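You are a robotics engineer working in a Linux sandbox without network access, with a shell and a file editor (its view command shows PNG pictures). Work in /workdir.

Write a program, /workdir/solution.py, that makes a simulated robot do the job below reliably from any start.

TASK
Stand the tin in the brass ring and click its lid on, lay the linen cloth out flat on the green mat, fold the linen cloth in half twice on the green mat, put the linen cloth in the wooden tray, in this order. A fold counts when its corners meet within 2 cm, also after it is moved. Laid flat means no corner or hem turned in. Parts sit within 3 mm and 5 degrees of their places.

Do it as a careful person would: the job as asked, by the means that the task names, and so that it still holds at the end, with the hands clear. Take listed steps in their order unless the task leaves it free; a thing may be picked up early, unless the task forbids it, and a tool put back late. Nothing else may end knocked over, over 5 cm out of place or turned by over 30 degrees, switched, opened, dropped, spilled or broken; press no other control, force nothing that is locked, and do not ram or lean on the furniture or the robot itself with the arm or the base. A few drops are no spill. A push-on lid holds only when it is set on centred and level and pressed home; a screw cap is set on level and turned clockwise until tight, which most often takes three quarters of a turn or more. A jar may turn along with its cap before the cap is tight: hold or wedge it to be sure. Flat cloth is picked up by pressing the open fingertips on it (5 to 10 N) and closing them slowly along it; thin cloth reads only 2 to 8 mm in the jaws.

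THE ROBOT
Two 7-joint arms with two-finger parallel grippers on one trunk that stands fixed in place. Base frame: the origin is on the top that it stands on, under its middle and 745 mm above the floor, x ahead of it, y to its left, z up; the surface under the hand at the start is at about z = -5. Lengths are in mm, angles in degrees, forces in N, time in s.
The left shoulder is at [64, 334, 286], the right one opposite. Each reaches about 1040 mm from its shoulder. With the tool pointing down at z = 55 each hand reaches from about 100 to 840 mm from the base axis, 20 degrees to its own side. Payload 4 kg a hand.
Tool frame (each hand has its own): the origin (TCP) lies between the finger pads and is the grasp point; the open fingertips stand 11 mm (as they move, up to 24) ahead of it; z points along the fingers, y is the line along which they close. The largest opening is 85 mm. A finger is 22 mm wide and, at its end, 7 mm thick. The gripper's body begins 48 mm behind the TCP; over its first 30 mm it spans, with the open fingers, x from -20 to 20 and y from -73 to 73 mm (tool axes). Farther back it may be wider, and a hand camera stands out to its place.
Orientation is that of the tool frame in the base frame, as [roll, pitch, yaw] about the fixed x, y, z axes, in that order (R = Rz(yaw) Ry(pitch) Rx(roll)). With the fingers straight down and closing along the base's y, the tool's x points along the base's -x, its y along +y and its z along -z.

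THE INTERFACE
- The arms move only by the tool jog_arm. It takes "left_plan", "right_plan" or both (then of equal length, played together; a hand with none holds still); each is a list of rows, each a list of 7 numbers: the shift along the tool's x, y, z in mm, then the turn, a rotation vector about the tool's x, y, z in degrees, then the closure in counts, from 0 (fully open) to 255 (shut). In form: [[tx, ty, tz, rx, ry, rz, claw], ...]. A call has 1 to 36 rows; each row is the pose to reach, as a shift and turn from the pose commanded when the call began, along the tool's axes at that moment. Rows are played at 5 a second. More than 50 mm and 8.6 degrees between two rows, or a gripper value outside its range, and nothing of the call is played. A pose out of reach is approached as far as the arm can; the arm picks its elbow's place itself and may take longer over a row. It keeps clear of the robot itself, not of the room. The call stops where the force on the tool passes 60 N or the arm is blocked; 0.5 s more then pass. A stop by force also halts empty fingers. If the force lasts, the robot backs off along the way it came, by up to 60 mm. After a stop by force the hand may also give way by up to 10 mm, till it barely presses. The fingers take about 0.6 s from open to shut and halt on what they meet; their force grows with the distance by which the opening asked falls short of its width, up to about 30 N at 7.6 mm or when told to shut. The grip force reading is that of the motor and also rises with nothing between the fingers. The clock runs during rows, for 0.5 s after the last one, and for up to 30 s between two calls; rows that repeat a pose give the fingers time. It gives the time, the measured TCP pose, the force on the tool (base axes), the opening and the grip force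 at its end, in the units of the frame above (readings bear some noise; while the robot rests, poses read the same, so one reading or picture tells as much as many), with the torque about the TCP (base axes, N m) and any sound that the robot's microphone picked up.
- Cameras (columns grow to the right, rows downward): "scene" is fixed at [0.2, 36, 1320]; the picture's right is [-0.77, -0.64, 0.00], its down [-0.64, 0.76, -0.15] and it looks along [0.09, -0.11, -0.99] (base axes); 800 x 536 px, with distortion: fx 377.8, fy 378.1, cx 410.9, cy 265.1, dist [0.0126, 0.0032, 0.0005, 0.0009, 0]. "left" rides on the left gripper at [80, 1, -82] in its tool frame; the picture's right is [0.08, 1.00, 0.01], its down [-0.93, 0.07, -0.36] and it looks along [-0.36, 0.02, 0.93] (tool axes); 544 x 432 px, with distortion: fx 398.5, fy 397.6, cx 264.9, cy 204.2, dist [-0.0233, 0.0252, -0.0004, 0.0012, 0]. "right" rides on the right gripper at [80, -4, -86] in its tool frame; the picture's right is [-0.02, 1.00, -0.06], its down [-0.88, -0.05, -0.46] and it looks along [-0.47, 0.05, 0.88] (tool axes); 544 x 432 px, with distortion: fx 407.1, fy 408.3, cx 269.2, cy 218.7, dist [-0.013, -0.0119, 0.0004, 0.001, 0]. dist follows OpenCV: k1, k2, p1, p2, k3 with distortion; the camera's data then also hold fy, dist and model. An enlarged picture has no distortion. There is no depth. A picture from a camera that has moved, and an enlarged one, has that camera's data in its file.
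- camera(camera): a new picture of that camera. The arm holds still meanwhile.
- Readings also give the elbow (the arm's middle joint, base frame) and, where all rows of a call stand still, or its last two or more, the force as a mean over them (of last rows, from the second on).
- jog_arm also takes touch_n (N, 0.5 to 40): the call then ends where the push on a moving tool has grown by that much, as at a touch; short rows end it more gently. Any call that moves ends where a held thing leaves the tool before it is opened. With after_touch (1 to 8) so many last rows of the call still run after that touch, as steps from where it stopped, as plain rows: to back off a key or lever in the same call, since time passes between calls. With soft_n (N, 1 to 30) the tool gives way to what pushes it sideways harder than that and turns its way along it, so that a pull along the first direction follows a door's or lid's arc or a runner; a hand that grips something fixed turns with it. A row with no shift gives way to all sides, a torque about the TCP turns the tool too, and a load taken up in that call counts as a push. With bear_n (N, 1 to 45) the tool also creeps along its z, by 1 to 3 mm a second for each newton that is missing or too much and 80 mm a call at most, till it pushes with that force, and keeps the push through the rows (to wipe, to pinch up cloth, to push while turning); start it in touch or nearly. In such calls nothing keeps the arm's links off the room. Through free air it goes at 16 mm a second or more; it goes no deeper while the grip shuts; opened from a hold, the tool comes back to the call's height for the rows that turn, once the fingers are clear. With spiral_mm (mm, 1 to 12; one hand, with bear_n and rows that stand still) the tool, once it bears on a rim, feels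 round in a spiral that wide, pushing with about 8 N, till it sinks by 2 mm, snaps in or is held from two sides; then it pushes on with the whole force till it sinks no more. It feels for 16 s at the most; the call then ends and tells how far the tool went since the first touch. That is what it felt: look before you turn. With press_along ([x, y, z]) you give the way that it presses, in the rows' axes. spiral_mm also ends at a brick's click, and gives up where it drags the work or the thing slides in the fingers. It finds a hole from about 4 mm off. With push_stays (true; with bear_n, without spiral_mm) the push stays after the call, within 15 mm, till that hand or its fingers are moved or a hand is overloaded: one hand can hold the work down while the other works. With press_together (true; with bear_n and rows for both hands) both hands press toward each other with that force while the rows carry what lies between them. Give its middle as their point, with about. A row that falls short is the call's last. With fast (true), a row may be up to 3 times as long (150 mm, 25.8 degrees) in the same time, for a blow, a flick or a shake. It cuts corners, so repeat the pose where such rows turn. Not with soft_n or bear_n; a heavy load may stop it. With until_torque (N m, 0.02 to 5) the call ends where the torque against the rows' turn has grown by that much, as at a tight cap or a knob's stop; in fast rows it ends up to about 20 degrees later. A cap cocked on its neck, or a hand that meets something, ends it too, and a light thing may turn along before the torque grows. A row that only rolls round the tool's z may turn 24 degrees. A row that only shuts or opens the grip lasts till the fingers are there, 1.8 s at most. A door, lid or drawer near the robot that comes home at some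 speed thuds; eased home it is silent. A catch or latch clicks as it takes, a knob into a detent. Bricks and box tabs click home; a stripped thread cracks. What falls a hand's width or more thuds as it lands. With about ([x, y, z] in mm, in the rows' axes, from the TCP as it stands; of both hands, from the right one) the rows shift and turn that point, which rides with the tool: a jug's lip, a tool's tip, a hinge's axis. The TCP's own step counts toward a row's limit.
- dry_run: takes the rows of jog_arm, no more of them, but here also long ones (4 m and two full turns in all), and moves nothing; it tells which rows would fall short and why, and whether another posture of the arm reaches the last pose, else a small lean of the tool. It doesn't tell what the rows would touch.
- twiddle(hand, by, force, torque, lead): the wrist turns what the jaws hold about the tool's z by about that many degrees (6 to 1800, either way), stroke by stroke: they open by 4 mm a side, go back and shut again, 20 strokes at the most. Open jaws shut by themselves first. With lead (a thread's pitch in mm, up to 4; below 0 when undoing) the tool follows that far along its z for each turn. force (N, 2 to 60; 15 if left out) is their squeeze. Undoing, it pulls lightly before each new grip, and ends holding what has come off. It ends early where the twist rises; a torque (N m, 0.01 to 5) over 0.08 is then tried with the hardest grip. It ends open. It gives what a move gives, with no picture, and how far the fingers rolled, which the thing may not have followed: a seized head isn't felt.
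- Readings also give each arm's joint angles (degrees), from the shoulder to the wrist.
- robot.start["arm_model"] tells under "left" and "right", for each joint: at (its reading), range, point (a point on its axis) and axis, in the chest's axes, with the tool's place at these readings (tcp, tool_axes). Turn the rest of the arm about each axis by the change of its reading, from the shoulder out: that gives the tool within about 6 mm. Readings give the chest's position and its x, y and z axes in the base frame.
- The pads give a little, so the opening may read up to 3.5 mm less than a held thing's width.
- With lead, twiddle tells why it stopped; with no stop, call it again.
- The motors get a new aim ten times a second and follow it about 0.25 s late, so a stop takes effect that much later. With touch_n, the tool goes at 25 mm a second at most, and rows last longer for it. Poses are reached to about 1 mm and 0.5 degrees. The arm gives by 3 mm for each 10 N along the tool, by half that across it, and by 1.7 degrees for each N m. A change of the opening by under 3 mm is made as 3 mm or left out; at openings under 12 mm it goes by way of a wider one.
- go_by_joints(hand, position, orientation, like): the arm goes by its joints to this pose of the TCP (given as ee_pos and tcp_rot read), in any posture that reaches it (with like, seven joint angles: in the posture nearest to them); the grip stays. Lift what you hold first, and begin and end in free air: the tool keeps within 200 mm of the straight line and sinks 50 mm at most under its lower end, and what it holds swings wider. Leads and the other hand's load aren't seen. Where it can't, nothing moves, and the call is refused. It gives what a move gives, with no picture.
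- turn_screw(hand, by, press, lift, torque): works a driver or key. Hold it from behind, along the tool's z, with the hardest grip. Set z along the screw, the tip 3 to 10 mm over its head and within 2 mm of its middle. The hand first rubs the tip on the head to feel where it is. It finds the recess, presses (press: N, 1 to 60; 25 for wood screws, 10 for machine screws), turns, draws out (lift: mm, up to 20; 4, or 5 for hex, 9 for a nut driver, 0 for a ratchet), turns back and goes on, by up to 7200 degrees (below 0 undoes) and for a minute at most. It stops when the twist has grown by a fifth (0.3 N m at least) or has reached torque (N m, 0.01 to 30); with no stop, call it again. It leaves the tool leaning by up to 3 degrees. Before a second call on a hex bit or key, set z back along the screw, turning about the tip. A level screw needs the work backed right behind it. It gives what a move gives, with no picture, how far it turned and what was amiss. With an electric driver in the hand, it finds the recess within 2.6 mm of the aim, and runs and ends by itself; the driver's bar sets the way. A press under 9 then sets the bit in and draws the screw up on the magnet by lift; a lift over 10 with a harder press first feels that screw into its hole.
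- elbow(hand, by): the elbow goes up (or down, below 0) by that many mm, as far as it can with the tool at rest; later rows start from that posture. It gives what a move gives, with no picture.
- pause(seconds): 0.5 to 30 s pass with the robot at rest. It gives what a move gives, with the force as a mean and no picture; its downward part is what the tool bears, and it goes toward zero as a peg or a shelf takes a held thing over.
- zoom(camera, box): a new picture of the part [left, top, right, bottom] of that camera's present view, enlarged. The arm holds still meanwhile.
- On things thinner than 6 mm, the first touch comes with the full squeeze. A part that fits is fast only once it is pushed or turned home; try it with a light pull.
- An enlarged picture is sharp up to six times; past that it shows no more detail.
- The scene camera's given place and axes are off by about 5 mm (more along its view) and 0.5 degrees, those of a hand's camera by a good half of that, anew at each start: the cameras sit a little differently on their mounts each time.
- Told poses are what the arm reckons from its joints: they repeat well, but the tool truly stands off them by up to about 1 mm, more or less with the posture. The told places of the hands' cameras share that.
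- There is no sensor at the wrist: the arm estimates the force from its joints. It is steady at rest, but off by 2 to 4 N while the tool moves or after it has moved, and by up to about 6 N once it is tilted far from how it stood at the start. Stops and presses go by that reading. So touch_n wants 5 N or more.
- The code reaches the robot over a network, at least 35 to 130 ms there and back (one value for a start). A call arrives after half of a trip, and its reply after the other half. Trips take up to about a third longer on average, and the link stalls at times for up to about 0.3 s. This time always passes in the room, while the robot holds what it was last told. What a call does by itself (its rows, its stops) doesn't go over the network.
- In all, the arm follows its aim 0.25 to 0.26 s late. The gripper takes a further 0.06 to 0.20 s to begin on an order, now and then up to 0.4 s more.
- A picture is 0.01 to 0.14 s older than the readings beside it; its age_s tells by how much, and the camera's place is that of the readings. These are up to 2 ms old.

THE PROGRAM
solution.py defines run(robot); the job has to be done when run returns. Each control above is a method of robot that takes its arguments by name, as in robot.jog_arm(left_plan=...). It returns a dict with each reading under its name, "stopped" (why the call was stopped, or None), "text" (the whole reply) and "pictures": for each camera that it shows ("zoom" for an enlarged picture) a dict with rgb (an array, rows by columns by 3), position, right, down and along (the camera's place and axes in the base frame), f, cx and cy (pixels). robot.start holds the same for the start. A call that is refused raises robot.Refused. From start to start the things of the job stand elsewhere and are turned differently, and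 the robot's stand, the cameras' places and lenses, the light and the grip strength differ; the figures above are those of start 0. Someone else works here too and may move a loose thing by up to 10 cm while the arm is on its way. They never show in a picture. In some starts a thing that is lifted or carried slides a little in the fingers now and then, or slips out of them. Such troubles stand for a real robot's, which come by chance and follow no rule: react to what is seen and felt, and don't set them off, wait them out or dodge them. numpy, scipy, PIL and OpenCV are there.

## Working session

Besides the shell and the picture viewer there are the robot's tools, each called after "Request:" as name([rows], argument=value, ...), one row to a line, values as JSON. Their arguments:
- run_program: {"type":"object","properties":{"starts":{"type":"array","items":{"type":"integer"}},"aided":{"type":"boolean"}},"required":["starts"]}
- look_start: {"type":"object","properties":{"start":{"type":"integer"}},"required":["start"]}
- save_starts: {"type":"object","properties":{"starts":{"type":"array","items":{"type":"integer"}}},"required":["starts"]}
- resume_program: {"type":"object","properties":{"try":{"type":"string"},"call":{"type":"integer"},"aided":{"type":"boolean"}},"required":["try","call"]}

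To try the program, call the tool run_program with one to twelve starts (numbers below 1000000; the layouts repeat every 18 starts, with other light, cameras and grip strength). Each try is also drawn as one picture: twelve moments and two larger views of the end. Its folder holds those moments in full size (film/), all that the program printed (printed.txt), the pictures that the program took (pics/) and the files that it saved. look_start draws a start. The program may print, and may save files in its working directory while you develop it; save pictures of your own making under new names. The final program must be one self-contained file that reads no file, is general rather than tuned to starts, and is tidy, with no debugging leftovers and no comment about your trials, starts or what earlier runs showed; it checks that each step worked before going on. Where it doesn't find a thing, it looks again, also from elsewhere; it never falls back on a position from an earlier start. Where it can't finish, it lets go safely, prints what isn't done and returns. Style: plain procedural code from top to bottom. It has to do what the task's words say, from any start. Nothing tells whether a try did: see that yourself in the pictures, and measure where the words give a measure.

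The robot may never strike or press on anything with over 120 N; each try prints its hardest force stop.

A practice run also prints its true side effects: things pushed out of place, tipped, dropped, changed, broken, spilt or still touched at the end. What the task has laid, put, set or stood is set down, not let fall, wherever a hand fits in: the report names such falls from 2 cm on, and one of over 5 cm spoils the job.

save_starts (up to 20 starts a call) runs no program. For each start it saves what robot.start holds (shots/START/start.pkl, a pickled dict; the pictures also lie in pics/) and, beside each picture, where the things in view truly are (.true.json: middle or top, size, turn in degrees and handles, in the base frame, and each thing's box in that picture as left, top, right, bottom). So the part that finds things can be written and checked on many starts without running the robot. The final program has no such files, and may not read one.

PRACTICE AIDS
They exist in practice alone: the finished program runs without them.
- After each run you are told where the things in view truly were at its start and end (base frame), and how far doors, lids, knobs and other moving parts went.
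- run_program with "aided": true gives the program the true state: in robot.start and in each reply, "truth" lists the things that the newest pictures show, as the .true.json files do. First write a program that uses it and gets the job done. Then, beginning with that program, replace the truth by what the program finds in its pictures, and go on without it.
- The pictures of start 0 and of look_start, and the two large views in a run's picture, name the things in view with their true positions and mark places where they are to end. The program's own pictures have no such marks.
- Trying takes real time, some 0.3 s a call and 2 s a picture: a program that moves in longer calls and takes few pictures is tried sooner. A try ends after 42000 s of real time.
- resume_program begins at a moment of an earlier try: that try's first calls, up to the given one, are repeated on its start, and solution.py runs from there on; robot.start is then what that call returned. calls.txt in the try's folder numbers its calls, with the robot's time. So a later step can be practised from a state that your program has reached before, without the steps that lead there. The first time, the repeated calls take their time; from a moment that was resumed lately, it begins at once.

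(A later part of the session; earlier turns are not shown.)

```bash
cd /workdir && cat src/d_clothsee.py src/y_run.py src/z_dev.py
```

```text
# ---------------------------------------------------------------- seeing the cloth

def circle(middle, radius, z):
    return lifted(np.asarray(middle) + radius * way(np.arange(0, 360, 20)), z)


def open_mat(view):
    """The cells of a plan view in which nothing but the mat or the cloth can show."""
    z0, picture = S['z0'], view['picture']
    free = covered(view, [spot(along, out) for along in (S['end'], S['far end']) for out in (0, S['back'] - S['front'])])
    tray = corners_of(*S['tray'])
    hiding = [[lifted(tray, z0), lifted(tray, z0 + TRAY_RIM + 2)],
              [circle([0, 0], 58, z0), circle([-60, 0], 58, z0), circle([10, 0], 62, z0 + 90), circle([-30, 0], 40, 350)]]
    hiding += [[circle(foot, 76, z0), circle(foot, 62, 330)] for foot in FOOT.values()]
    for body in hiding:
        free &= ~covered(view, shadow(picture, np.vstack(body), z0))
    return grown(free & view['seen'], -4)


def find_stripes(picture, middle):
    """Points on the cloth's blue stripes, wherever it lies, or None."""
    view = plan_view(picture, middle, 400, S['z0'] + 12)
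    blue = blur(view['colour'][..., 2] - view['colour'][..., 0], 1)
    light = view['colour'][..., 2]
    thin = cv2.morphologyEx(blue, cv2.MORPH_TOPHAT, cv2.getStructuringElement(cv2.MORPH_ELLIPSE, (13, 13)))
    dark = cv2.morphologyEx(view['colour'][..., 0], cv2.MORPH_BLACKHAT, np.ones((13, 13)))
    stripes = grown(view['seen'], -8) & (thin > .04) & (dark > .04) & (light > np.median(light[view['seen']]) + .05)
    stripes &= cv2.morphologyEx(light, cv2.MORPH_BLACKHAT, np.ones((13, 13))) < 2 * thin
    density = blur(stripes, 35)
    if density.max() < .02:
        return None
    labels = ndimage.label(grown(stripes & (blur(stripes, 5) > .12), 22))[0]
    return view['grid'][stripes & (labels == np.argmax(np.bincount(labels[stripes])[1:]) + 1)]


def mat_view(picture, earlier=None):
    """A plan view of the place of work. A further picture only fills in what the earlier view did not show."""
    view = plan_view(picture, spot(S['work'], -175), 400, S['z0'] + 2)
    view['free'] = open_mat(view)
    if earlier is not None:
        cast = np.median((earlier['colour'] - view['colour'])[earlier['free'] & view['free']], axis=0)
        view['colour'] = np.where(earlier['free'][..., None], earlier['colour'], view['colour'] + cast)
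        view.update(picture=earlier['picture'], seen=view['seen'] | earlier['seen'], free=view['free'] | earlier['free'])
    return view


def find_cloth(view):
    """The cloth's shape where it lies on the open mat, or None."""
    free = view['free']
    green = blur(view['colour'] @ GREEN, .6)
    top = np.percentile(green[free], 90)
    values, cut = np.clip(green[free], top - .45, top), top - .12
    for _ in range(8):
        if not (values < cut).any():
            return None
        cut = (np.median(values[values < cut]) + np.median(values[values >= cut])) / 2
    pale = grown(grown(free & (green < cut), -2), 2)
    core = largest(grown(pale, -7))
    if core.sum() < 3000:
        return None
    mask = ndimage.binary_fill_holes(largest(pale & grown(core, 30)))
    red = view['colour'][..., 0]
    if np.median(red[mask & ~grown(mask, -9)]) - np.median(red[free & grown(mask, 9) & ~mask]) < .2:
        return None
    edge = outline(view, mask)
    blue = blur(view['colour'][..., 2] - view['colour'][..., 0], 1.2)
    slope = (cv2.Sobel(blue, cv2.CV_32F, 1, 0) + 1j * cv2.Sobel(blue, cv2.CV_32F, 0, 1)) * grown(mask, -4)
    cloth = dict(view, mask=mask, edge=edge, hidden=~grown(free, -3)[cells(view, edge)],
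                 middle=view['grid'][mask].mean(0), stripes=-slope ** 2)
    stripes = (blur(cloth['stripes'].real, 10) + 1j * blur(cloth['stripes'].imag, 10))[cells(view, edge)]
    along = (np.roll(edge, -10, 0) - np.roll(edge, 10, 0)) @ [1, 1j]
    cloth['with the weave'] = np.exp(-(wrap(np.degrees(np.angle(along) - np.angle(stripes) / 2), 90) / 12) ** 2 / 2)
    cloth['tips'] = find_tips(cloth)
    return cloth


def find_cloth_in_bay(picture):
    """The cloth's outline against the wood of the tray's large bay, or None."""
    middle, angle, size = S['bay']
    view = plan_view(picture, middle, 170, S['z0'] + TRAY_FLOOR + 3)
    bay, blue = covered(view, corners_of(middle, angle, size + 4)) & view['seen'], view['colour'][..., 2]
    wood, linen = np.percentile(blue[bay], [12, 60])
    if linen - wood < .4:
        return None
    edge = outline(view, grown(grown(bay & (blue > .35 * wood + .65 * linen), -2), 2))
    return dict(view, edge=edge, hidden=~grown(bay, -2)[cells(view, edge)])


def fit_line(points):
    """A line through points: its middle, its direction and the points' mean distance from it."""
    middle = points.mean(0)
    _, spread, axes = np.linalg.svd(points - middle, full_matrices=False)
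    return middle, axes[0] * np.sign(axes[0] @ (points[-1] - points[0]) + 1e-9), spread[1] / np.sqrt(len(points))


def crossing(first, second):
    return first[0] + first[1] * cross(second[0] - first[0], second[1]) / (cross(first[1], second[1]) + 1e-9)


def find_tips(cloth):
    """The points of the outline, each with a measure of how much it looks like one of the cloth's own corners."""
    edge, count = cloth['edge'], len(cloth['edge'])

    def bend(near, far):
        before, after = np.roll(edge, near, 0) - np.roll(edge, far, 0), np.roll(edge, -far, 0) - np.roll(edge, -near, 0)
        return np.degrees(np.arctan2(cross(before, after), (before * after).sum(1)))

    tips = []
    for i in np.flatnonzero((bend(0, 9) == ndimage.maximum_filter1d(bend(0, 9), 25, mode='wrap')) & (bend(3, 16) > 35)):
        if cloth['hidden'][(i + np.arange(-8, 9)) % count].any():
            continue
        sides = [fit_line(edge[(i + sign * np.arange(4, 34)) % count]) for sign in (1, -1)]
        angle = max((heading(sides[1][1]) - heading(sides[0][1]) + 60) % 360 - 60, 0)
        inner = edge[i] + way(heading(sides[0][1]) + angle / 2) * 12
        stripes = cloth['stripes'][covered(cloth, circle(inner, 30, 0)[:, :2])]
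        order = abs(stripes.sum()) / (np.abs(stripes).sum() + 1e-9)
        skew = max(abs(wrap(heading(side[1]) - np.degrees(np.angle(stripes.sum())) / 2, 90)) for side in sides)
        blunt = length(crossing(*sides) - edge[i])
        faults = [(angle - 90) / 18, skew / 14, max(side[2] for side in sides) / 1.3, max(blunt - 2, 0) / 2.5, (1 - order) / .35]
        tips.append(dict(index=i, at=edge[i], corner=float(np.exp(-np.square(faults).sum() / 2))))
    return tips


def four_sides(cloth):
    """The quadrangle that fits the outline: its corners, and how far the outline strays from its sides and each corner."""
    edge = cloth['edge']
    angle = cv2.minAreaRect(np.float32(edge))[2]
    ends = [np.argmax(edge @ way(angle + 45 + 90 * k)) for k in range(4)]
    runs = [edge[(a + np.arange(max((b - a) % len(edge), 20))) % len(edge)][6:-6] for a, b in zip(ends, np.roll(ends, -1))]
    lines = [fit_line(run) for run in runs]
    corners = np.array([crossing(lines[k - 1], lines[k]) for k in range(4)])
    wavy = max(np.abs(cross(run - line[0], line[1])).max() for run, line in zip(runs, lines))
    blunt = ((corners - edge[ends]) * way(angle + 45 + 90 * np.arange(4))).sum(1)
    return corners, wavy, blunt


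def tips_of(cloth, corners):
    """The points of the outline that stand out farthest toward these corners."""
    return np.array([cloth['edge'][np.argmax(cloth['edge'] @ (corner - corners.mean(0)))] for corner in corners])


def side_lengths(corners):
    return np.linalg.norm(np.roll(corners, -1, 0) - corners, axis=1)


def hem_beyond(picture, point, outward, reach):
    """How far beyond a point the cloth ends, going by the step in the blue light, in which its stripes hardly show."""
    along, out = np.arange(-12, 13.)[:, None, None], np.arange(-reach, reach, .5)
    colour, seen = sample(picture, point + along * way(heading(outward) + 90) + out[:, None] * outward, S['z0'] + 2)
    return out[(ndimage.gaussian_filter1d(colour[..., 2], 3, axis=1, order=1) * seen).sum(0).argmin()]


def look_at_cloth(aim, height):
    """The cloth on the mat as seen from above, or None. If a part of it is out of view, look there too."""
    park('left')
    log_tag('cloth')
    cloth = None
    for _ in range(3):
        cloth = find_cloth(mat_view(look_at(aim, height), cloth))
        if cloth is None:
            break
        unseen = ~grown(cloth['seen'], -9)[cells(cloth, cloth['edge'])]
        if not unseen.any():
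            break
        aim = aim + unit(cloth['edge'][unseen].mean(0) - aim) * 80
    log_cloth(cloth)
    return cloth


# ---------------------------------------------------------------- the whole job

def wake_up(robot):
    S.update({'robot': robot, 'reply': robot.start, 'z0': 0., 'mount error': np.zeros(6), 'heard': '',
              'claw': {hand: claw(robot.start[hand + '_width']) for hand in HANDS},
              'pressed': {hand: 0 for hand in HANDS},
              'dice': np.random.default_rng(0), 'fetches': 0, 'crumpled': []})
    q = pose('right')
    S['mount'] = reframed(robot.start['pictures']['right'], -tool_axes(q).T @ q[:3], tool_axes(q).T)


def survey():
    survey_mat()
    calibrate_camera()
    survey_tray('ring')
    survey_edges()


def deal_with_cloth():
    survey_tray('lid on the tin')
    S['work'] = max((corners_of(*S['tray']) @ S['u']).max() + 195, FOOT['right'] @ S['u'] - 50)
    log('WORK', S['work'])
    feel_table_edge()
    fold_and_put_away()


def let_go_safely():
    """Set down what is still held and take both hands up."""
    if 'work' in S:
        put_down()
    for hand in HANDS:
        if claw(opening(hand) - 5) < S['claw'][hand]:
            touch_down(hand, changed(hand, height=15))
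            play({hand: [changed(hand, opening=opening(hand) + 16)] * 2})
        rise(hand)


def run(robot):
    robot = Counted(robot)  # dev
    wake_up(robot)
    steps = [(survey, 'finding the mat, the tray and the ring'),
             (stand_tin_in_ring, 'standing the tin in the ring'),
             (click_lid_on, 'clicking the lid on'),
             (deal_with_cloth, 'laying the cloth flat, folding it twice and putting it in the tray')]
    try:
        while steps:
            steps[0][0]()
            steps.pop(0)
    except (GiveUp, robot.Refused) as reason:
        log('GiveUp:', reason)
        print('Stopped: %s. Not done: %s.' % (reason, '; '.join(name for _, name in steps)))
        with suppress(GiveUp, robot.Refused):
            let_go_safely()


import sys, pickle, time, os
_log = open('log.txt', 'a') if not os.environ.get('OFFLINE') else sys.stdout
_t0 = time.time(); LIMIT = 4000
def log(*a):
    if not os.environ.get('QUIET'): print(*[np.round(x, 1).tolist() if isinstance(x, np.ndarray) else round(float(x), 2) if isinstance(x, (float, np.floating)) else x for x in a], file=_log, flush=True)
def log_reply():
    r = S['reply']
    extra = {k: v for k, v in r.items() if not k.startswith(('left_', 'right_', 'chest')) and k not in ('text', 'clock', 'truth', 'pictures') and v and 'joints allow' not in k and not k.startswith('stopped in')}
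    if extra and not (len(extra) == 1 and 'as much as was asked' in str(extra)): log('   !', r['clock'], str(extra)[:260])
def log_hand(tag, *hands):
    r = S['reply']
    for h in hands or HANDS:
        log(tag, h[0], 't', r['clock'], 'rt %.0f' % (time.time() - _t0), 'call', S['robot'].calls, pose(h), 'F', r[h + '_ft_force'], 'w', r[h + '_width'], r[h + '_grip_force'], 'J', np.round(r[h + '_joint angles']).astype(int).tolist())
def log_shot(shot, reply):
    S['n'] = S.get('n', 0) + 1
    S['truth'] = reply.get('truth', [])
    state = {k: v for k, v in S.items() if k not in ('robot', 'mount', 'reply')}
    state['mount'] = {k: v for k, v in S['mount'].items() if k != 'rgb'}; state['reply'] = {k: v for k, v in S['reply'].items() if k != 'pictures'}
    pickle.dump(dict(pic=shot, tag=S.get('tag', ''), S=state, call=S['robot'].calls, last=dict(truth=S['truth'])), open('snap%02d.pkl' % S['n'], 'wb'))
    log('  snap', S['n'], S.get('tag', ''), 'call', S['robot'].calls, 't', S['reply']['clock'])
def log_tag(t): S['tag'] = t
def truth(name, key='centre'):
    for t in S.get('truth', []):
        if t['name'] == name and key in t: return t
def log_truth(*names):
    for n in names:
        t = truth(n)
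        if t: log('    TRUE', n, {k: v for k, v in t.items() if k not in ('name', 'box', 'corners')})
class Counted:
    def __init__(self, robot): self.robot = robot; self.calls = 0; self.start = robot.start; self.Refused = robot.Refused
    def __getattr__(self, name):
        def call(**kw):
            self.calls += 1
            if time.time() - _t0 > LIMIT: raise RuntimeError('dev time limit')
            return getattr(self.robot, name)(**kw)
        return call
def resume(robot, path):
    S.update(pickle.load(open(path, 'rb'))['S']); S['robot'] = Counted(robot); S['n'] = 0
    r = S['reply'] = robot.start if 'left_width' in robot.start else S['robot'].pause(seconds=.5)
    S['claw'] = {h: (255 if r[h + '_width'] < 10 else claw(r[h + '_width'] - 12) if r[h + '_grip_force'] > 10 else claw(round(r[h + '_width']))) for h in HANDS}
    S['pressed'] = {h: 0 for h in HANDS}
def uv(p): return [round(float(np.dot(p[:2], S['u']) - S['work'])), round(float(np.dot(p[:2], S['v']) - S['front']))] + [round(z - S['z0']) for z in p[2:]]
def log_cloth(cloth):
    t = truth('linen cloth')
    if t: log('CLOTH', t['lies_open'], 'top', round(t['top_z'] - S['z0']), [uv(p) for p in t['own_corners']])
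    if t and cloth is not None and t['lies_open'] > .85:
        P = np.array(t['own_corners']); P = np.array([P[np.argmin(np.linalg.norm(P[:, :2] - k, axis=1))] for k in four_sides(cloth)[0]])
        log('   true', side_lengths(P[:, :2]).round(), 'skew %.0f' % skew_of(P[:, :2]), 'z', (P[:, 2] - S['z0']).round())
    if cloth is not None:
        c, wavy, blunt = four_sides(cloth)
        log('   seen', side_lengths(tips_of(cloth, c)).round(), 'skew %.0f %.0f' % (skew_of(c), skew_of(tips_of(cloth, c))), 'wavy %.1f blunt %.1f' % (wavy, blunt.max()), 'hidden', cloth['hidden'].sum(), [uv(p) for p in c])
def log_peek(cam):
    if cam == "scene": return log_zoom(tip_place(pose("left")), 200, 150)
    S['truth'] = S['robot'].camera(camera=cam).get('truth', []); log_cloth(None)
def fake_state(robot, st):
    import json
    T = sum([json.load(open(f'/workdir/shots/{st}/pics/000_{c}.true.json'))['things'] for c in ('scene', 'left', 'right')], [])
    class R: start = pickle.load(open(f'/workdir/shots/{st}/start.pkl', 'rb'))
    wake_up(R); S['robot'] = Counted(robot); r = S['reply'] = S['robot'].pause(seconds=.5)
    S['claw'] = {h: claw(round(r[h + '_width'])) for h in HANDS}
    m = [t for t in T if t['name'] == 'green mat'][0]; t = T[0]; b = [t for t in T if t['name'] == 'wooden tray' and 'top' in t][0]
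    u, v = way(m['yaw']), way(m['yaw'] - 90); c = np.array(m['top'][:2])
    S.update({'u': u, 'v': v, 'front': c @ v + 340, 'back': c @ v - 340, 'end': c @ u - 480, 'far end': c @ u + 480, 'z0': m['top'][2], 'tray': (np.array(t['centre'][:2]), t['yaw'], np.array(t['size'][:2])), 'bay': (np.array(b['top'][:2]), b['yaw'], np.array(b['size']))})
    S['work'] = max((corners_of(*S['tray']) @ S['u']).max() + 195, FOOT['right'] @ S['u'] - 50)
def log_zoom(c, rad=230, z=0):
    if 'scene' not in S: S['scene'] = {k: v for k, v in S['robot'].camera(camera='scene')['pictures']['scene'].items() if k != 'rgb'}
    px = project(S['scene'], circle(c, rad, z)); lo = np.maximum(px.min(0), 0); hi = np.minimum(px.max(0), [800, 536])
    S['truth'] = S['robot'].zoom(camera='scene', box=[int(lo[0]), int(lo[1]), int(hi[0]), int(hi[1])]).get('truth', []); log_cloth(None)
def log_gap(square):
    t = truth('linen cloth')
    if not t: return None
    P = np.array(t['own_corners']); D = np.linalg.norm(P[:, None] - P, axis=-1)
    return round(D.max()) if square or t['lies_open'] < .35 else round(np.sort(D, 1)[:, 1].max())
```

```bash
cd /workdir && cat src/e_cloth.py
```

```text
# ---------------------------------------------------------------- handling the cloth

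CLOTH_SIDE = 338
PINCH = 42  # the opening from which the fingertips gather a ridge of cloth
HELD = .5  # the jaws read more than this with cloth in them
SIDE = {'left': 1, 'right': -1}
HAND_BALLS = np.array([[0, 0, -60, 48], [0, 35, -60, 32], [0, -35, -60, 32], [85, 0, -90, 32],
                       [55, 0, -160, 50], [0, 0, -250, 50]], float)


def hand_balls(q):
    return q[:3] + HAND_BALLS[:, :3] @ tool_axes(q).T


def usable(hand, q):
    """Whether the arm reaches the pose with its hand clear of the trunk and of both arms' feet."""
    posts = np.array([[15, 0], FOOT['left'], FOOT['right']])
    gaps = np.linalg.norm(hand_balls(q)[:, None, :2] - posts, axis=-1) - HAND_BALLS[:, 3:]
    return gaps.min() > 58 and in_reach(hand, q)


def arms_apart(left, right):
    arms = [np.linspace(FOOT[hand], wrist(q)[:2], 25) for hand, q in zip(HANDS, (left, right))]
    gaps = np.linalg.norm(hand_balls(left)[:, None] - hand_balls(right), axis=-1) - HAND_BALLS[:, 3:] - HAND_BALLS[:, 3]
    return np.linalg.norm(arms[0][:, None] - arms[1], axis=-1).min() > 135 and gaps.min() > 25


def pinch_poses(hand, xy, yaw, opening=PINCH):
    """The usable poses with both open fingertips on the mat, for this yaw and for the opposite one."""
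    poses = []
    for angle in yaw + 180 * np.arange(-3, 4):
        if abs(angle - middle_yaw(hand, xy)) < 180:
            toward = way(angle) * np.sign(way(angle) @ (FOOT[hand] - xy)) * (1 if length(xy - FOOT[hand]) < 450 else -1)
            leaning = (tip_pose(xy, 0, angle, opening, toward * slant) for slant in range(0, 25, 3))
            poses.append(next((q for q in leaning if usable(hand, q) and in_reach(hand, changed(q, rise=40))), None))
    return [q for q in poses if q is not None]


def pair(middle, axis, span, height, turns=(0, 0), lean=0):
    """Both hands shut, span apart along the axis, the left one at its head and leaning out by `lean`."""
    return {hand: hold_pose(hand, middle + SIDE[hand] * way(axis) * span / 2, height, axis + turn,
                            lean=-way(axis) * lean * (hand == 'left')) for hand, turn in zip(HANDS, turns)}


def set_down(goals):
    """Bring the fingertips down until they touch."""
    for hand in sorted(goals, reverse=True):
        jump(hand, raised(hand, goals[hand]))
    play(in_step([{hand: changed(q, rise=up) for hand, q in goals.items()} for up in (40, 20, 8)], 25, 7))
    for hand, q in goals.items():
        touch_down(hand, q)


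def gathering(hand, press=2.4):
    """Rows that press the open fingertips on the cloth and shut them along it."""
    wide = 85 - S['claw'][hand] / 3
    return [changed(hand, rise=tip_ahead(w) - tip_ahead(wide) - press, opening=w)
            for w in (wide, *np.linspace(wide, 13, 5), 0, 0)]


def pinch(goals):
    set_down(goals)
    log_hand('down', *goals)
    rows = {hand: gathering(hand) for hand in goals}
    play(rows)
    log_hand('pinch', *goals)
    if min(map(opening, goals)) < HELD:
        play({hand: rows[hand][::-1] for hand in goals})
        raise Mishap('the fingers got no cloth')


def check_held(hands=HANDS):
    if min(map(opening, hands)) < HELD:
        raise Mishap('the cloth slipped out of a hand')


def let_go(axis, gap=18):
    """Open both hands a little and draw them off the ends of the ridge that they held."""
    play({hand: [changed(hand, opening=gap)] * 2 for hand in HANDS})
    apart = {hand: raised(hand, changed(hand, pose(hand)[:2] + SIDE[hand] * way(axis) * 28), pose(hand)[2] - S['z0'] - 8)
             for hand in HANDS}
    play(in_step([apart, {hand: raised(hand, q) for hand, q in apart.items()}], 18, 7))


def lift_off(hands=HANDS):
    play(in_step([{hand: changed(hand, rise=up) for hand in hands} for up in (0, 3, 20)]
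                 + [{hand: raised(hand, pose(hand)) for hand in hands}], 32, 7))


def drag_out(hand):
    """Hang the cloth from one hand and lay it down at full length at the place of work."""
    q = pose(hand)
    low, high = (150, 290) if hand == 'right' else (20, 220)
    yaw = np.clip(q[3], low, high)
    path = [(tip_place(q), max(q[2] - S['z0'], 50), q[3]), (spot(S['work'] - 40, -190), max(q[2], 150), yaw)]
    path += [(spot(S['work'] + along, out), height, yaw) for along, out, height in
             ((60, -160, 460), (290, -130, 460), (220, -135, 400), (-90, -160, 60), (-135, -160, 16))]
    carry([{hand: hold_pose(hand, *point)} for point in path], 38)
    play({hand: [changed(hand, opening=50)] * 2})
    S['crumpled'] = []


def put_down():
    """After a mishap, lay down on the mat what is still held."""
    for _ in range(3):
        holding = [hand for hand in HANDS if S['claw'][hand] > 240 and opening(hand) > HELD]
        log_hand('put down')
        for hand in HANDS:
            if hand not in holding[-1:] and S['claw'][hand] > 200:
                play({hand: [changed(hand, rise=3, opening=40)] * 2})
        for hand in HANDS:
            if holding and hand != holding[-1]:
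                park(hand)
        try:
            if holding:
                drag_out(holding[-1])
            return
        except Mishap:
            continue


def tray_room(xy):
    """How far a point lies outside the tray."""
    return -cv2.pointPolygonTest(np.float32(corners_of(*S['tray'])), tuple(map(float, xy)), True)


def fetch_cloth():
    """Find the cloth by its stripes, take it by the end that is nearest to the place of work and draw it there."""
    park('left')
    log_tag('heap')
    for place in (spot(S['end'], -380), spot(S['work'], -200), S['bay'][0], spot(S['end'] - 200, -380)):
        points = find_stripes(look_at(place, 500, -30), place)
        if points is not None and length(points.mean(0) - place) > 110:
            points = find_stripes(look_at(points.mean(0), 500, -30), points.mean(0))
        if points is not None:
            break
    else:
        raise GiveUp('the cloth was not found')
    middle = points.mean(0)
    goal = spot(S['work'] - 80, -100) + S['dice'].normal(size=2) * 60 * S['fetches']
    S['fetches'] += 1
    for xy in points[np.argsort(np.linalg.norm(points - goal, axis=1))][20::10]:
        xy = xy + unit(middle - xy) * 14
        poses = pinch_poses('right', xy, heading(middle - xy))
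        if poses and abs(tray_room(xy)) > 45:
            log('fetch', xy, middle); log_truth('linen cloth')
            pinch({'right': min(poses, key=lambda q: abs(q[3] - 220))})
            return drag_out('right')
    raise GiveUp('the cloth lies out of reach')


def grips_at(cloth, hand, tip, axis):
    """Pinches near a tip with both fingertips on the cloth, as (cost, pose); best is a ridge along the axis."""
    near = cloth['grid'][covered(cloth, circle(tip['at'], 70, 0)[:, :2]) & cloth['mask']]
    near = near[np.argsort(np.linalg.norm(near - tip['at'], axis=1))]
    prints = np.array([[x, y] for x in (-12, 12) for y in (-PINCH / 2 - 11, 0, PINCH / 2 + 11)])
    grips = []
    for turn in (0, 30, -30, 60, -60, 90):
        yaw = axis + turn
        fits = cloth['mask'][cells(cloth, near[:, None] + prints @ way(np.array([yaw, yaw + 90])))].all(1)
        xy = near[fits.argmax()]
        if fits.any() and min(tray_room(xy + way(yaw + 90) * y) for y in (-34, 0, 34)) > 17:
            grips += [(abs(turn) / 250 + length(xy - tip['at']) / 150 + length(q[4:6]) / 100, q)
                      for q in pinch_poses(hand, xy, yaw)]
    return grips


def hem_likeness(cloth, a, b):
    """How far the outline between two tips runs straight, and along the stripes or across them (0 to 1)."""
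    edge, count = cloth['edge'], len(cloth['edge'])
    run, first = min(((q['index'] - p['index']) % count, p['index']) for p, q in ((a, b), (b, a)))
    straight = np.clip((length(a['at'] - b['at']) / run - .8) / .15, 0, 1)
    return cloth['with the weave'][(first + np.arange(run)) % count].mean() * straight


def can_spread(goals, turn):
    """Whether the wrists can turn far enough for the whole way over the front edge and back."""
    return all(abs(q[3] + turn - middle_yaw(hand, spot(S['work'] + SIDE[hand] * 155, out))) < 160
               for hand, q in goals.items() for out in (70, -310))


def choose_pair(cloth, tried):
    """Pinches at the two tips that most likely are the ends of one hem, on another side than those tried in vain.

    Returns the poses, whether it looks like a whole hem, and the side of the cloth as a heading.
    """
    def trust(tip):
        crumpled = any(length(xy - tip['at']) < 75 for xy in S['crumpled'])
        return 0 if crumpled else np.interp(tip['corner'], [0, .15, 1], [.1, .8, 1])

    pairs = []
    for a, b in permutations(cloth['tips'], 2):
        apart = length(a['at'] - b['at'])
        if apart > 190:
            hem, inward = hem_likeness(cloth, a, b), leads_inward(a['at'], b['at'], cloth['middle'])
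            side = heading(a['at'] - b['at']) + (-90 if inward else 90)
            whole = hem > .5 and 295 < apart < 365 and cloth['mask'].sum() > 55000
            score = (1.2 * np.interp(hem, [.25, .55], [0, 1]) * np.interp(apart, [275, 300, 350, 375], [0, 1, 1, 0])
                     + np.interp(apart, [170, 320, 340, 460], [0, .3, .3, -1]) + .4 * hem + .8 * (trust(a) + trust(b))
                     + .2 * inward + whole * (.3 * inward + min(apart - 295, 28) / 30)
                     - 1.5 * sum(abs(wrap(side - other)) < 45 for other in tried) + S['dice'].normal() * .05)
            pairs.append((score, whole, side, a, b))
    best = (-99, None, False, 0)
    for score, whole, side, a, b in sorted(pairs, key=lambda entry: -entry[0]):
        axis = heading(a['at'] - b['at'])
        turn = wrap(heading(S['u']) - axis)
        if score - .4 < best[0] or abs(turn) > 135:
            continue
        for (left_cost, left), (right_cost, right) in product(grips_at(cloth, 'left', a, axis), grips_at(cloth, 'right', b, axis)):
            goals = {'left': left, 'right': right}
            twist = abs(left[3] + turn - 135) + abs(right[3] + turn - 190)
            total = score - left_cost - right_cost - abs(turn) / 500 - twist / 3000
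            if total > best[0] and can_spread(goals, turn) and arms_apart(left, right):
                best = total, goals, whole and max(abs(wrap(q[3] - axis, 180)) for q in (left, right)) < 5, side
                log_pair = (round(score, 2), round(total, 2), uv(a['at']), uv(b['at']), a['corner'], b['corner'], turn, wrap(left[3] - axis, 180), wrap(right[3] - axis, 180))
    if best[1]: log('pair', *log_pair)  # dev
    return best[1:]


def leads_inward(left, right, body):
    """Whether the cloth's body is in front of the hands once they stand side by side along the mat."""
    return cross(left - right, body - right) < 0


def shake_out(cloth):
    """Take the cloth by one tip and lay it down anew."""
    options = [(tip['corner'] + length(tip['at'] - cloth['middle']) / 200 - cost + S['dice'].normal() * .1, hand, q)
               for tip in cloth['tips'] for hand in HANDS
               for cost, q in grips_at(cloth, hand, tip, heading(tip['at'] - cloth['middle']))]
    if not options:
        return fetch_cloth()
    _, hand, q = max(options, key=lambda option: option[0])
    log('shake', hand, q)
    if hand == 'left':
        park('right')
    pinch({hand: q})
    drag_out(hand)


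def held_span():
    return length(tip_place(pose('left')) - tip_place(pose('right')))


def hang(goals):
    """Lift the cloth by two pinches and draw it gently taut between them. Returns their span and the hands' turns."""
    def pull():
        return (np.array(S['reply']['right_ft_force']) - S['reply']['left_ft_force'])[:2] @ S['u']

    pinch(goals)
    left, right = tip_place(goals['left']), tip_place(goals['right'])
    middle, span, square = (left + right) / 2, length(left - right) - 8, heading(S['u'])
    axis = square - wrap(square - heading(left - right))
    turns = [goals[hand][3] - axis for hand in HANDS]
    air = spot(S['work'], -140)
    carry([pair(middle, axis, span, 40, turns)]
          + [pair(middle + (air - middle) * t, axis + (square - axis) * t, span, 130 + 210 * min(1, 1.5 * t), turns)
             for t in np.linspace(0, 1, 7)], 40)
    pulls = [pull()]
    while span < 400 and pulls[-1] < np.median(pulls[-6:-1] or pulls) + 4:
        check_held()
        span += 8
        if play(in_step([pair(air, square, span, 340, turns)], 20, 7)):
            raise Mishap('the cloth was pulled out of a hand')
        pulls.append(pull())
    check_held()
    log('pulls', np.array(pulls))
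    return held_span() - 10, turns


def stroking(hand, reach):
    """Rows that open the shut jaws on the cloth: one fingertip holds it down while the other strokes it by `reach`."""
    q = pose(hand)
    return [changed(q, q[:2] + unit(reach) * w / 2, opening=w, rise=tip_ahead(w) - tip_ahead(0) - 1.5)
            for w in (0, *np.linspace(13, length(reach), 7))]


def smooth_ridges():
    """Stroke out the two pinched ridges toward the rear."""
    for hand in HANDS:
        touch_down(hand, changed(hand, rise=-8))
    play({hand: stroking(hand, (PINCH + 3) * (SIDE[hand] * S['u'] / 10 - S['v'])) for hand in HANDS})
    lift_off()


def lay_inward(span, turns, by_hem):
    """Let the cloth hang beyond the table's edge and draw it in over it, which wipes its trailing part flat."""
    square = heading(S['u'])
    along = max(S['work'], (corners_of(*S['tray']) @ S['u']).max() + span / 2 + 35)

    def at(out, height):
        return pair(spot(along, out), square, span, height, turns)

    last = next((out for out in range(-302, -150, 10) if all(usable(*entry) for entry in at(out, 8).items())), -150)
    rest, height = at(last, 8), 55 if by_hem or span > 330 else 110
    for hand, q in rest.items():
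        for level in pinch_poses(hand, tip_place(q) - S['v'] * PINCH / 2, q[3]):
            if by_hem and abs(level[3] - q[3]) < 1:
                rest[hand] = tip_pose(tip_place(q), 8, q[3], 0, level[4:6])
    carry([at(70, 330), at(70, height + 15), at(-100, height), at(last + 10, height), at(last - 2, 25), rest], 30)
    check_held()
    S['crumpled'] = [] if by_hem else [tip_place(q) for q in rest.values()]
    smooth_ridges() if by_hem else let_go(square, 36)


def lay_outward(span, turns, beyond):
    """Lay the cloth down toward the front and let go so far beyond the mat's edge, where the ridges fall out."""
    carry([pair(spot(S['work'], out), heading(S['u']), span, height, turns)
           for out, height in ((-305, 325), (-303, 300), (-235, 250), (beyond - 62, 45), (beyond, 14))], 26)
    S['crumpled'] = []
    let_go(heading(S['u']), 36)


def spread(cloth, goals, by_hem):
    """Hang the cloth from two points and lay it down. A held hem has to lead, or it would end folded back."""
    inward = leads_inward(tip_place(goals['left']), tip_place(goals['right']), cloth['middle'])
    span, turns = hang(goals)
    by_hem = by_hem and 275 < span < 330
    log('span', span, ('I' if inward else 'O') if by_hem else 'g')
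    if by_hem and not inward:
        lay_outward(span, turns, np.interp(cloth['mask'].sum(), [60000, 72000], [8, 32]))  # doubled, it would slide off
    else:
        lay_inward(span, turns, by_hem)


def slide(*paths):
    """Set shut fingertips on the cloth and move each along its path of (xy, depth of press). False if out of reach."""
    def ways(hand, path):
        for yaw in heading(S['u']) + 90 * np.arange(-2, 3):
            for slant in sorted(range(-24, 25, 3), key=abs):
                poses = [tip_pose(xy, -press, yaw, 0, unit(path[0][0] - FOOT[hand]) * slant)
                         for xy, press in [(path[0][0], 0), *path]]
                if all(usable(hand, changed(q, rise=up)) for q in poses for up in (0, 40)):
                    yield poses
                    break

    plans = [dict(zip(hands, both)) for hands in permutations(HANDS) for both in product(*map(ways, hands, paths))]
    plans = [plan for plan in plans if len(plan) == 1 or all(map(arms_apart, plan['left'], plan['right']))]
    if not plans:
        log('NOTE unreachable')
        return False
    plan = min(plans, key=lambda plan: sum(length(q[4:6]) + abs(q[3] - middle_yaw(hand, q)) / 30 - SIDE[hand] * q[1] / 50
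                                           for hand in plan for q in plan[hand]))
    set_down({hand: path[0] for hand, path in plan.items()})
    level = {hand: pose(hand)[2] - path[0][2] for hand, path in plan.items()}
    stopped = play(in_step([{hand: changed(path[k + 1], rise=level[hand]) for hand, path in plan.items()}
                            for k in (0, *range(len(paths[0])))], 7, 7))
    log_hand('slid', *plan)
    lift_off(plan)
    return not stopped


def drawing(xy, shift, press=1.5):
    return [(xy, press), (xy + shift, press)]


def pull_back(cloth):
    """Slide a spread cloth that reaches over the front edge back by its rear corners. False if they are not in order."""
    inner = cloth['grid'][grown(cloth['mask'], -17)]
    if S['crumpled'] or cloth['mask'].sum() < 55000:
        return False
    rear = (inner @ S['v']).min() - S['front']
    left, right = [inner[np.argmax(inner @ (SIDE[hand] * S['u'] - S['v']))] for hand in HANDS]
    shift = spot(S['work'], min(-336, rear - 10)) - (left + right) / 2
    if length(left - right) < 190 or rear + shift @ S['v'] < -365:
        return False
    log('pull back', uv(left), uv(right), shift @ S['v'])
    return any(slide(drawing(left, shift + (aside + 2) * S['u']), drawing(right, shift + (aside - 2) * S['u']))
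               for aside in (0, -10, -20))


def pull_in(cloth):
    """Draw what hangs over the front edge up onto the mat."""
    inner = cloth['grid'][grown(cloth['mask'], -7)]
    band = inner[inner @ S['v'] > (inner @ S['v']).max() - 40]
    left, right = (band[band @ S['u'] * side > (band @ S['u'] * side).max() - 25].mean(0) for side in (1, -1))
    log('pull in', uv(left), uv(right))
    slide(*(drawing(xy, -110 * S['v']) for xy in ((left, right) if length(left - right) > 190 else [band.mean(0)])))


def skew_of(corners):
    return length(corners[0] - corners[2]) - length(corners[1] - corners[3])


def stroke_out(corners, end, other):
    """Hold a hem down and stroke lightly along it and off its end. That pulls it taut and turns its corner out."""
    along = unit(corners[other] - corners[end])
    corner = corners[end] + 17 * way(heading(along) + 90) * np.sign(cross(along, corners.mean(0) - corners[end]))
    beyond = min(17, tray_room(corner) - 17)
    log('smooth', uv(corners[end]), uv(corners[other]))
    return slide(drawing(corner + along * 95, -along * (95 + beyond), .3), drawing(corner + along * 280, 0, 6))


def square_up(corners, skew):
    """Draw the ends of the shorter diagonal apart."""
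    a, b = corners[[1, 3]] if skew > 0 else corners[[0, 2]]
    pull = unit(a - b) * (abs(skew) / 4 + 5)
    log('square', skew)
    return slide(drawing(a - unit(pull) * 45, pull, 5), drawing(b + unit(pull) * 45, -pull, 5))


def smooth(cloth, done):
    """Work on the worst fault of a nearly flat cloth that is not in the list of those done. False if none is left."""
    corners, wavy, blunt = four_sides(cloth)
    tips = tips_of(cloth, corners)
    if cloth['mask'].sum() < 99000 or wavy > 20 or blunt.max() > 25:
        return False
    strokes = []
    for end, step in product(range(4), (1, 3)):
        other = (end + step) % 4
        along, slack = unit(corners[other] - corners[end]), CLOTH_SIDE - length(tips[other] - tips[end])
        name = [round((heading(d) - heading(S['u'])) / 45) % 8 for d in (along, corners[end] - cloth['middle'])]
        if name not in done and (blunt[end] > 5 or slack > 9):
            strokes.append((2 * blunt[end] + slack + (tips[end] - corners[end]) @ along, name, end, other))
    for _, name, end, other in sorted(strokes, reverse=True):
        done.append(name)
        if stroke_out(corners, end, other):
            return True
    if abs(skew_of(tips)) < 6 or blunt.max() > 9 or done.count('square') > 2:
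        return False
    done.append('square')
    return square_up(corners, skew_of(tips))


def unevenness(cloth):
    """How far the cloth is from a full square on the open mat. Below 1, no corner or hem is turned in."""
    corners, wavy, blunt = four_sides(cloth)
    tips = tips_of(cloth, corners)
    slack = CLOTH_SIDE - side_lengths(tips).min()
    return max(wavy / 9, blunt.max() / 6.5, slack / 13, abs(skew_of(tips)) / 9, cloth['hidden'].sum() / 15)


def lay_flat():
    """Spread the cloth again and again, from other sides when that gains nothing, and smooth it until it lies flat.

    Each time that it comes out nearly flat, a little more of what is left is put down to its own size and waves.
    """
    widest, tried, smoothed, nearly_flat = 0, [], [], 0
    for _ in range(120):
        try:
            cloth = look_at_cloth(spot(S['work'], -200), 570)
            if cloth is None:
                fetch_cloth()
                continue
            area = cloth['mask'].sum()
            in_front = cloth['edge'] @ S['v'] > S['front'] - 12
            overhanging = (cloth['hidden'] & in_front).sum()
            if (cloth['hidden'] & ~in_front).mean() > .15 and area < 55000:
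                fetch_cloth()
                continue
            if overhanging >= 15 and pull_back(cloth):
                continue
            if overhanging > 110:
                pull_in(cloth)
                continue
            if smooth(cloth, smoothed):
                continue
            if unevenness(cloth) < min(1 + nearly_flat / 12, 1.6):
                corners = four_sides(cloth)[0]
                S['side'] = side_lengths(corners).mean()
                return corners
            if area > widest + 4000:
                widest, tried = area, []
            nearly_flat, smoothed = nearly_flat + (area > 104000), []
            goals, by_hem, side = choose_pair(cloth, tried)
            if goals and len(tried) < (12 if widest > 104000 else 4):
                tried.append(side)
                spread(cloth, goals, by_hem)
            else:
                widest, tried = 0, []
                shake_out(cloth)
        except Mishap as mishap:
            log('MISHAP', mishap)
            put_down()
    raise GiveUp('the cloth would not lie flat')
```

```bash
cd /workdir && cat src/f_fold.py
```

```text
# ---------------------------------------------------------------- folding the cloth and putting it away

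OVERHANG = 22  # how far an end of the cloth is put over the table's edge, to be taken there by its faces
INSET = 21  # how far from the corners of that end the hands take it
FOUR_LAYERS = 2.2  # the jaws read more than this on the cloth folded twice


def finger_pose(xy, height, yaw, opening, tilt, splay):
    """The pose with the front fingertip at xy. Tilt points the fingers to the rear, splay points them to the tray."""
    q = np.array([0, 0, 0, yaw, 0, 0, claw(opening)], float)
    pads = Rotation.from_euler('ZX', [yaw, tilt], degrees=True)
    axes = (pads * Rotation.from_euler('Y', splay, degrees=True)).as_matrix() @ np.diag([-1., 1., -1.])
    turned, q[4:6] = yaw_and_lean(axes)
    q[3] += wrap(turned - yaw)
    q[:3] = (lifted(xy, S['z0'] + height) + pads.apply([0, opening / 2, 11 * np.sin(np.radians(splay))])
             - axes[:, 2] * tip_ahead(opening))
    return q


def near_enough(hand, *poses):
    return all((joints := posture(hand, q)) is not None and joints[3] > 19 and joints[5] < 111 for q in poses)


def play_rows(rows):
    if play({hand: [row[hand] for row in rows] for hand in HANDS}):
        raise Mishap('a move with the cloth was stopped')


def ends_of(corners):
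    """The rear and the front corners, the left one first in each pair."""
    order = corners[np.argsort(corners @ S['v'])]
    return [two[np.argsort(-two @ S['u'])] for two in (order[:2], order[2:])]


def folded_ends(cloth, square):
    """The ends of the folded cloth. Layers that do not cover each other show in the size of its outline."""
    if cloth is None:
        raise Mishap('the folded cloth was not found')
    corners, wavy, blunt = four_sides(cloth)
    rear, front = ends_of(corners)
    sizes = side_lengths(corners) if square else np.array([length(left - right) for left, right in (rear, front)])
    excess = sizes - S['side'] / 2
    log('NOTE', 'excess', excess.round(), 'wavy %.0f blunt %.0f' % (wavy, blunt.max()), 'gap', log_gap(square))
    if excess.min() < -11 or excess.max() > 13 or wavy > 10 or blunt.max() > 10:
        raise Mishap('the folded cloth\'s corners do not meet')
    return rear, front


def overhanging_end(cloth):
    """The ends of the folded cloth on the mat, and how far it reaches beyond the table where each hand will take it."""
    rear, front = folded_ends(cloth, square=False)
    places = [spot(corner @ S['u'] - SIDE[hand] * INSET, S['table edge'] + OVERHANG) for hand, corner in zip(HANDS, front)]
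    overhangs = np.array([OVERHANG + hem_beyond(cloth['picture'], xy, S['v'], 22) for xy in places])
    log('overhangs', dict(zip(HANDS, overhangs)))
    return rear, front, np.where(front @ S['v'] > S['front'] - 9, overhangs, 0)


def scoop_poses(hand, along, overhang, tilt, splay):
    """The poses by which the front finger gets under an overhanging end, those that shut the jaws, and where they do."""
    def at(out, height, opening=wide_open(tilt)):
        return finger_pose(spot(along, S['table edge'] + out), height, heading(S['u']), opening, tilt, splay)

    cos, sin = way(tilt)
    deep = min(wide_open(tilt) * sin - 7, 32)
    if tilt < 38:  # the rear finger is on the cloth and has to stand still, so the front one comes in as the jaws close
        travel = min((13 + deep * sin / cos) * cos ** 2, overhang + 6)
        closed = travel / cos
    else:
        travel, closed = overhang + 6, 0
    under, gap = overhang + 10 - travel, wide_open(tilt) - closed
    pin = np.interp(tilt, [15, 30, 55], [overhang - 30, overhang - 26, 4])
    level = np.interp(tilt, [30, 55], [4 + 11 * abs(way(splay)[1]), 0])
    pinning = max(under - pin, 0) / cos
    around = ([at(overhang + 12 - 60 * cos, 110), at(overhang + 11, 25)]
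              + [at(under + travel * (1 - t), t * closed * sin - deep, gap + closed * (1 - t)) for t in np.linspace(0, 1, 5)]
              + [at(under, level - pinning * sin, gap)])
    shutting = [at(pin + min(w, pinning) * cos, level - min(w, pinning) * sin, w)
                for w in (*np.linspace(gap, 29, 6), 25, 21, 17, 13, 0, 0)]
    return around, shutting, pin


def wide_open(tilt):
    return 85 if tilt < 45 else 70


def edge_tilt(hand, along, overhang, splay):
    """The flattest tilt with which the hand can work at the table's edge."""
    for tilt in range(60, 7, -1):
        around, shutting, _ = scoop_poses(hand, along, overhang, tilt, splay)
        if near_enough(hand, *around, *shutting):
            break
    return tilt


def take_at_edge(front, overhangs, splays):
    """Take all layers of the overhanging end near its two corners.

    Returns for each hand where it holds the cloth, its tilt, and the length of the flap that reaches into its jaws.
    """
    places = {hand: corner @ S['u'] - SIDE[hand] * INSET for hand, corner in zip(HANDS, front)}
    overhangs = dict(zip(HANDS, overhangs))
    tilts = {hand: edge_tilt(hand, places[hand], overhangs[hand], splays[hand]) for hand in HANDS}
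    plans = {hand: scoop_poses(hand, places[hand], overhangs[hand], tilts[hand], splays[hand]) for hand in HANDS}
    around, shutting = ([dict(zip(HANDS, both)) for both in zip(plans['left'][k], plans['right'][k])] for k in (0, 1))
    log('tilts', tilts, splays)
    jump('right', around[0]['right'])
    jump('left', changed(around[0]['left'], around[0]['left'][:2] + S['u'] * 30))
    if play(in_step(around, 15, 7)):
        raise Mishap('the way round the table\'s edge was blocked')
    log_hand('under'); log_peek('right'); log_peek('left')
    play_rows(shutting)
    log_hand('taken'); log_peek('right'); log_peek('left')
    check_held()
    return ({hand: spot(places[hand], S['table edge'] + plans[hand][2]) for hand in HANDS}, tilts,
            {hand: overhangs[hand] - plans[hand][2] for hand in HANDS})


def toward_right_foot(along):
    """How much (-1 to 1) the right hand's work at the table's edge should give way along the mat for its reach."""
    off = FOOT['right'] - spot(along, 0)
    return np.clip(off @ S['u'] / 120, -1, 1) * np.interp(-off @ S['v'], [560, 615], [0, 1])


def fold_once(corners):
    """Lift the cloth by the middles of two opposite hems and lay it across the mat, one end over the table's edge."""
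    middles = (corners + np.roll(corners, -1, 0)) / 2
    left, right = middles[np.argmax(middles @ S['u']) - np.array([0, 2])]
    axis, span = heading(left - right), length(left - right) - 26
    middle = (left + right) / 2 + way(axis + 90) * 2.3  # the half that comes to lie underneath loses a little in the fold
    axis, across, turns = heading(S['u']) + wrap(axis - heading(S['u'])), heading(S['u']) - 90, (0, 180)
    goals = {hand: q for hand, turn in zip(HANDS, turns)
             for q in pinch_poses(hand, middle + SIDE[hand] * way(axis) * span / 2, axis) if abs(q[3] - axis - turn) < 1}
    if len(goals) < 2:
        raise Mishap('the middles of the hems are out of reach')
    pinch(goals)
    half = S['side'] / 2
    rest = spot(S['work'] - 84 + 55 * toward_right_foot(S['work'] - 35), S['table edge'] + OVERHANG - half + 1)
    air = rest + S['u'] * 215 + S['v'] * 25

    def at(xy, angle, height):
        return pair(xy, angle, span - 2, height, turns)

    carry([at(middle, axis, 30), at(middle, axis, half + 15)], 25)
    check_held()
    carry([at(middle + (air - middle) * t, axis + (across - axis) * t, half + 15) for t in np.linspace(0, 1, 9)], 25)
    carry([at(rest + (air - rest) * t, across, height) for t, height in ((.86, half - 25), (.23, 25), (.12, 8), (0, 6))], 18)
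    check_held()
    log_hand('laid')
    let_go(across)
    log('FOLD1')
    return overhanging_end(look_at_cloth(rest + S['u'] * 65 + S['v'] * 15, 500))


def fold_again(rear, front, overhangs):
    """Take both layers of the overhanging end by its corners and lay it on the other end."""
    half, square, give = S['side'] / 2, heading(S['u']), min(toward_right_foot(front[1] @ S['u']), 0)
    splays = {'left': 14 - 16 * give, 'right': 10 * give}
    if np.abs(overhangs - OVERHANG).max() > 10:
        raise Mishap('the end of the cloth does not lie at the table\'s edge')
    held, tilts, flaps = take_at_edge(front, overhangs, splays)
    turn = wrap(heading(front.mean(0) - rear.mean(0)) + 90 - square)
    leftward, forward = way(square + turn), way(square + turn - 90)
    hems = {hand: corner - leftward * SIDE[hand] * INSET for hand, corner in zip(HANDS, rear)}
    goal = {hand: hems[hand] + leftward * 3 + forward * (flaps[hand] + 12) for hand in HANDS}

    def one(hand, t, height, opening, last_tilt):
        return finger_pose(held[hand] + (goal[hand] - held[hand]) * t, height, square + turn * t, opening,
                           np.interp(t, [0, .6], [tilts[hand], last_tilt]), splays[hand])

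    last = {hand: next((tilt for tilt in range(0, 24, 2) if usable(hand, one(hand, 1, 9, 34, tilt))), 24) for hand in HANDS}

    def at(t, height, opening=0):
        return {hand: one(hand, t, height, opening, last[hand]) for hand in HANDS}

    carry([at(.03, 30), at(.2, .55 * half), at(.42, .8 * half), at(.6, .8 * half), at(.92, 45)], 16)
    log_tag('over')
    shots = {hand: snap(hand) for hand in HANDS}
    shifts = {hand: hem_beyond(shots[hand], hems[hand], -forward, 24) for hand in HANDS}
    aside = hem_beyond(shots['right'], rear[1] + forward * (20 - shifts['right']), -leftward, 20)
    for hand, shift in shifts.items():  # what the other end has come forward by was drawn into the jaws, and so counts twice
        goal[hand] = goal[hand] - leftward * aside - forward * (shift + min(shift + 4, 0))
    log('NOTE shift', *shifts.values(), aside); log_cloth(None)
    carry([at(.97, 30), at(1, 20), at(1, 9)], 16)
    log_hand('over'); log_peek('right'); log_peek('left')
    check_held()
    play({hand: [at(1, 9, w)[hand] for w in (13, 20, 27, 34, 34)] for hand in HANDS})
    lift_off()
    log('FOLD2', last)
    return folded_ends(look_at_cloth(rear.mean(0) + S['v'] * half / 2, 380), square=True)


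def push(path):
    """Push with the left hand's open jaws as a fence on the mat, along a path of (xy, heading)."""
    def fence(xy, angle, back=0, height=0):
        return hold_pose('left', xy - way(angle) * (7 + back), height, angle, 85)

    park('right')
    set_down({'left': fence(*path[0], 21)})
    level = pose('left')[2] - fence(*path[0], 21)[2] - 2
    if move('left', fence(*path[0], 21, level), *(fence(*point, 0, level) for point in path), step=9):
        raise Mishap('the folded cloth could not be pushed')
    log_hand('pushed %.1f' % level, 'left'); log_peek('left')
    move('left', fence(*path[-1], 0, level + 5), fence(*path[-1], 14, level + 7), fence(*path[-1], 16, 50), step=15)


def push_to_edge(rear, front):
    """Push the folded cloth by its closed side through a quarter turn, until its open side overhangs the table.

    Returns the corners at the mat's edge and how far the cloth overhangs at each.
    """
    middle, width = (rear + front).mean(0) / 2, np.mean([length(left - right) for left, right in (rear, front)])
    first, last = heading(S['u']) + wrap(heading(front[1] - rear[1]) + 90 - heading(S['u'])), heading(S['u']) - 90
    pivot, line = middle + way(first - 90) * 105, S['table edge'] + OVERHANG + 1 - width
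    path = [(pivot + way(angle + 90) * 125 - way(angle) * width / 2, angle) for angle in np.linspace(first, last, 25)]
    for _ in range(3):
        goal = spot(path[-1][0] @ S['u'], line)
        push(path + [(goal, last)])
        rear, front, overhangs = overhanging_end(look_at_cloth(goal + S['v'] * 75 - S['u'] * 15, 380))
        if overhangs.max() > OVERHANG + 14:
            break
        if overhangs.min() > OVERHANG - 5:
            return front, overhangs
        line = rear.mean(0) @ S['v'] - S['front'] + OVERHANG + 4 - overhangs.mean()
        path = [(spot((rear + front).mean(0) / 2 @ S['u'], (rear @ S['v']).min() - S['front']), last)]
    raise Mishap('the folded cloth does not lie at the table\'s edge')


def put_in_tray(front, overhangs):
    """Take the folded cloth by its open side, all four corners in one hand, and draw it in over the tray's rear rim."""
    half, square = S['side'] / 2, heading(S['u'])
    bay, angle, size = S['bay']
    angle = square + wrap(angle - square)
    ahead, rim = way(angle - 90), -size[1] / 2 - TRAY_WALL
    lines = {hand: bay + way(angle) * SIDE[hand] * (length(front[0] - front[1]) / 2 - INSET) for hand in HANDS}
    splays, last = {'right': min(16 * toward_right_foot(front[1] @ S['u']), 0)}, {'left': 25, 'right': 0}
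    for hand in ('right', 'left'):
        splays.setdefault(hand, abs(splays['right']) + 14)
        while splays[hand] < 60 and not near_enough(hand, *(
                finger_pose(lines[hand] + ahead * out, height, angle, 0, last[hand], splays[hand])
                for out, height in ((rim - 25, half + 35), (half / 2 + 5, 45)))):
            splays[hand] += 1
    held, tilts, flaps = take_at_edge(front, overhangs, splays)
    if opening('left') < FOUR_LAYERS:
        raise Mishap('not all corners came into the jaws')

    def lifting(t, height):
        return {hand: finger_pose(held[hand] - (S['v'] * 70 + S['u'] * 90 * t) * t, height - flaps[hand], square, 0,
                                  tilts[hand] * (1 - t) + last[hand] * t, splays[hand]) for hand in HANDS}

    def laying(out, height, bent=0, opening=0):
        return {hand: finger_pose(lines[hand] + ahead * (out + opening - bent * flaps[hand]), height - (1 - bent) * flaps[hand],
                                  angle, opening, last[hand], splays[hand]) for hand in HANDS}

    carry([lifting(.15, 55), lifting(.55, half - 10), lifting(1, half + 35)], 18)
    check_held()
    log_hand('hung'); log_peek('scene')
    carry([laying(rim - 22, half + 40)], 20)
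    carry([laying(rim - 22, half + 12), laying(rim + 15, half), laying(half / 2 - 30, 45, 1), laying(half / 2, 25, 1),
           laying(half / 2, TRAY_FLOOR + 6, 1)], 16)
    log_hand('in tray'); log_peek('left')
    check_held()
    play({hand: [laying(half / 2, TRAY_FLOOR + up, 1, w)[hand] for up, w in ((6, 13), (6, 22), (6, 22), (12, 22), (40, 22))]
          for hand in HANDS})
    play(in_step([{hand: changed(hand, pose(hand)[:2] + S['u'] * 45 - S['v'] * 30, rise=90) for hand in HANDS}], 25, 7))
    park('left')
    log('TRAY'); log_tag('bay')
    cloth = find_cloth_in_bay(look_at(bay, 360))
    log_cloth(cloth)
    folded_ends(cloth, square=True)
    if cloth['hidden'].mean() > .2:
        raise Mishap('the cloth lies on the tray\'s rim')


def fold_flat(corners):
    front, overhangs = push_to_edge(*fold_again(*fold_once(corners)))
    survey_tray('lid on the tin')
    put_in_tray(front, overhangs)


def fold_and_put_away():
    for _ in range(8):
        try:
            return fold_flat(lay_flat())
        except Mishap as mishap:
            log('MISHAP', mishap)
            put_down()
    raise GiveUp('the cloth could not be folded and put away neatly')
```

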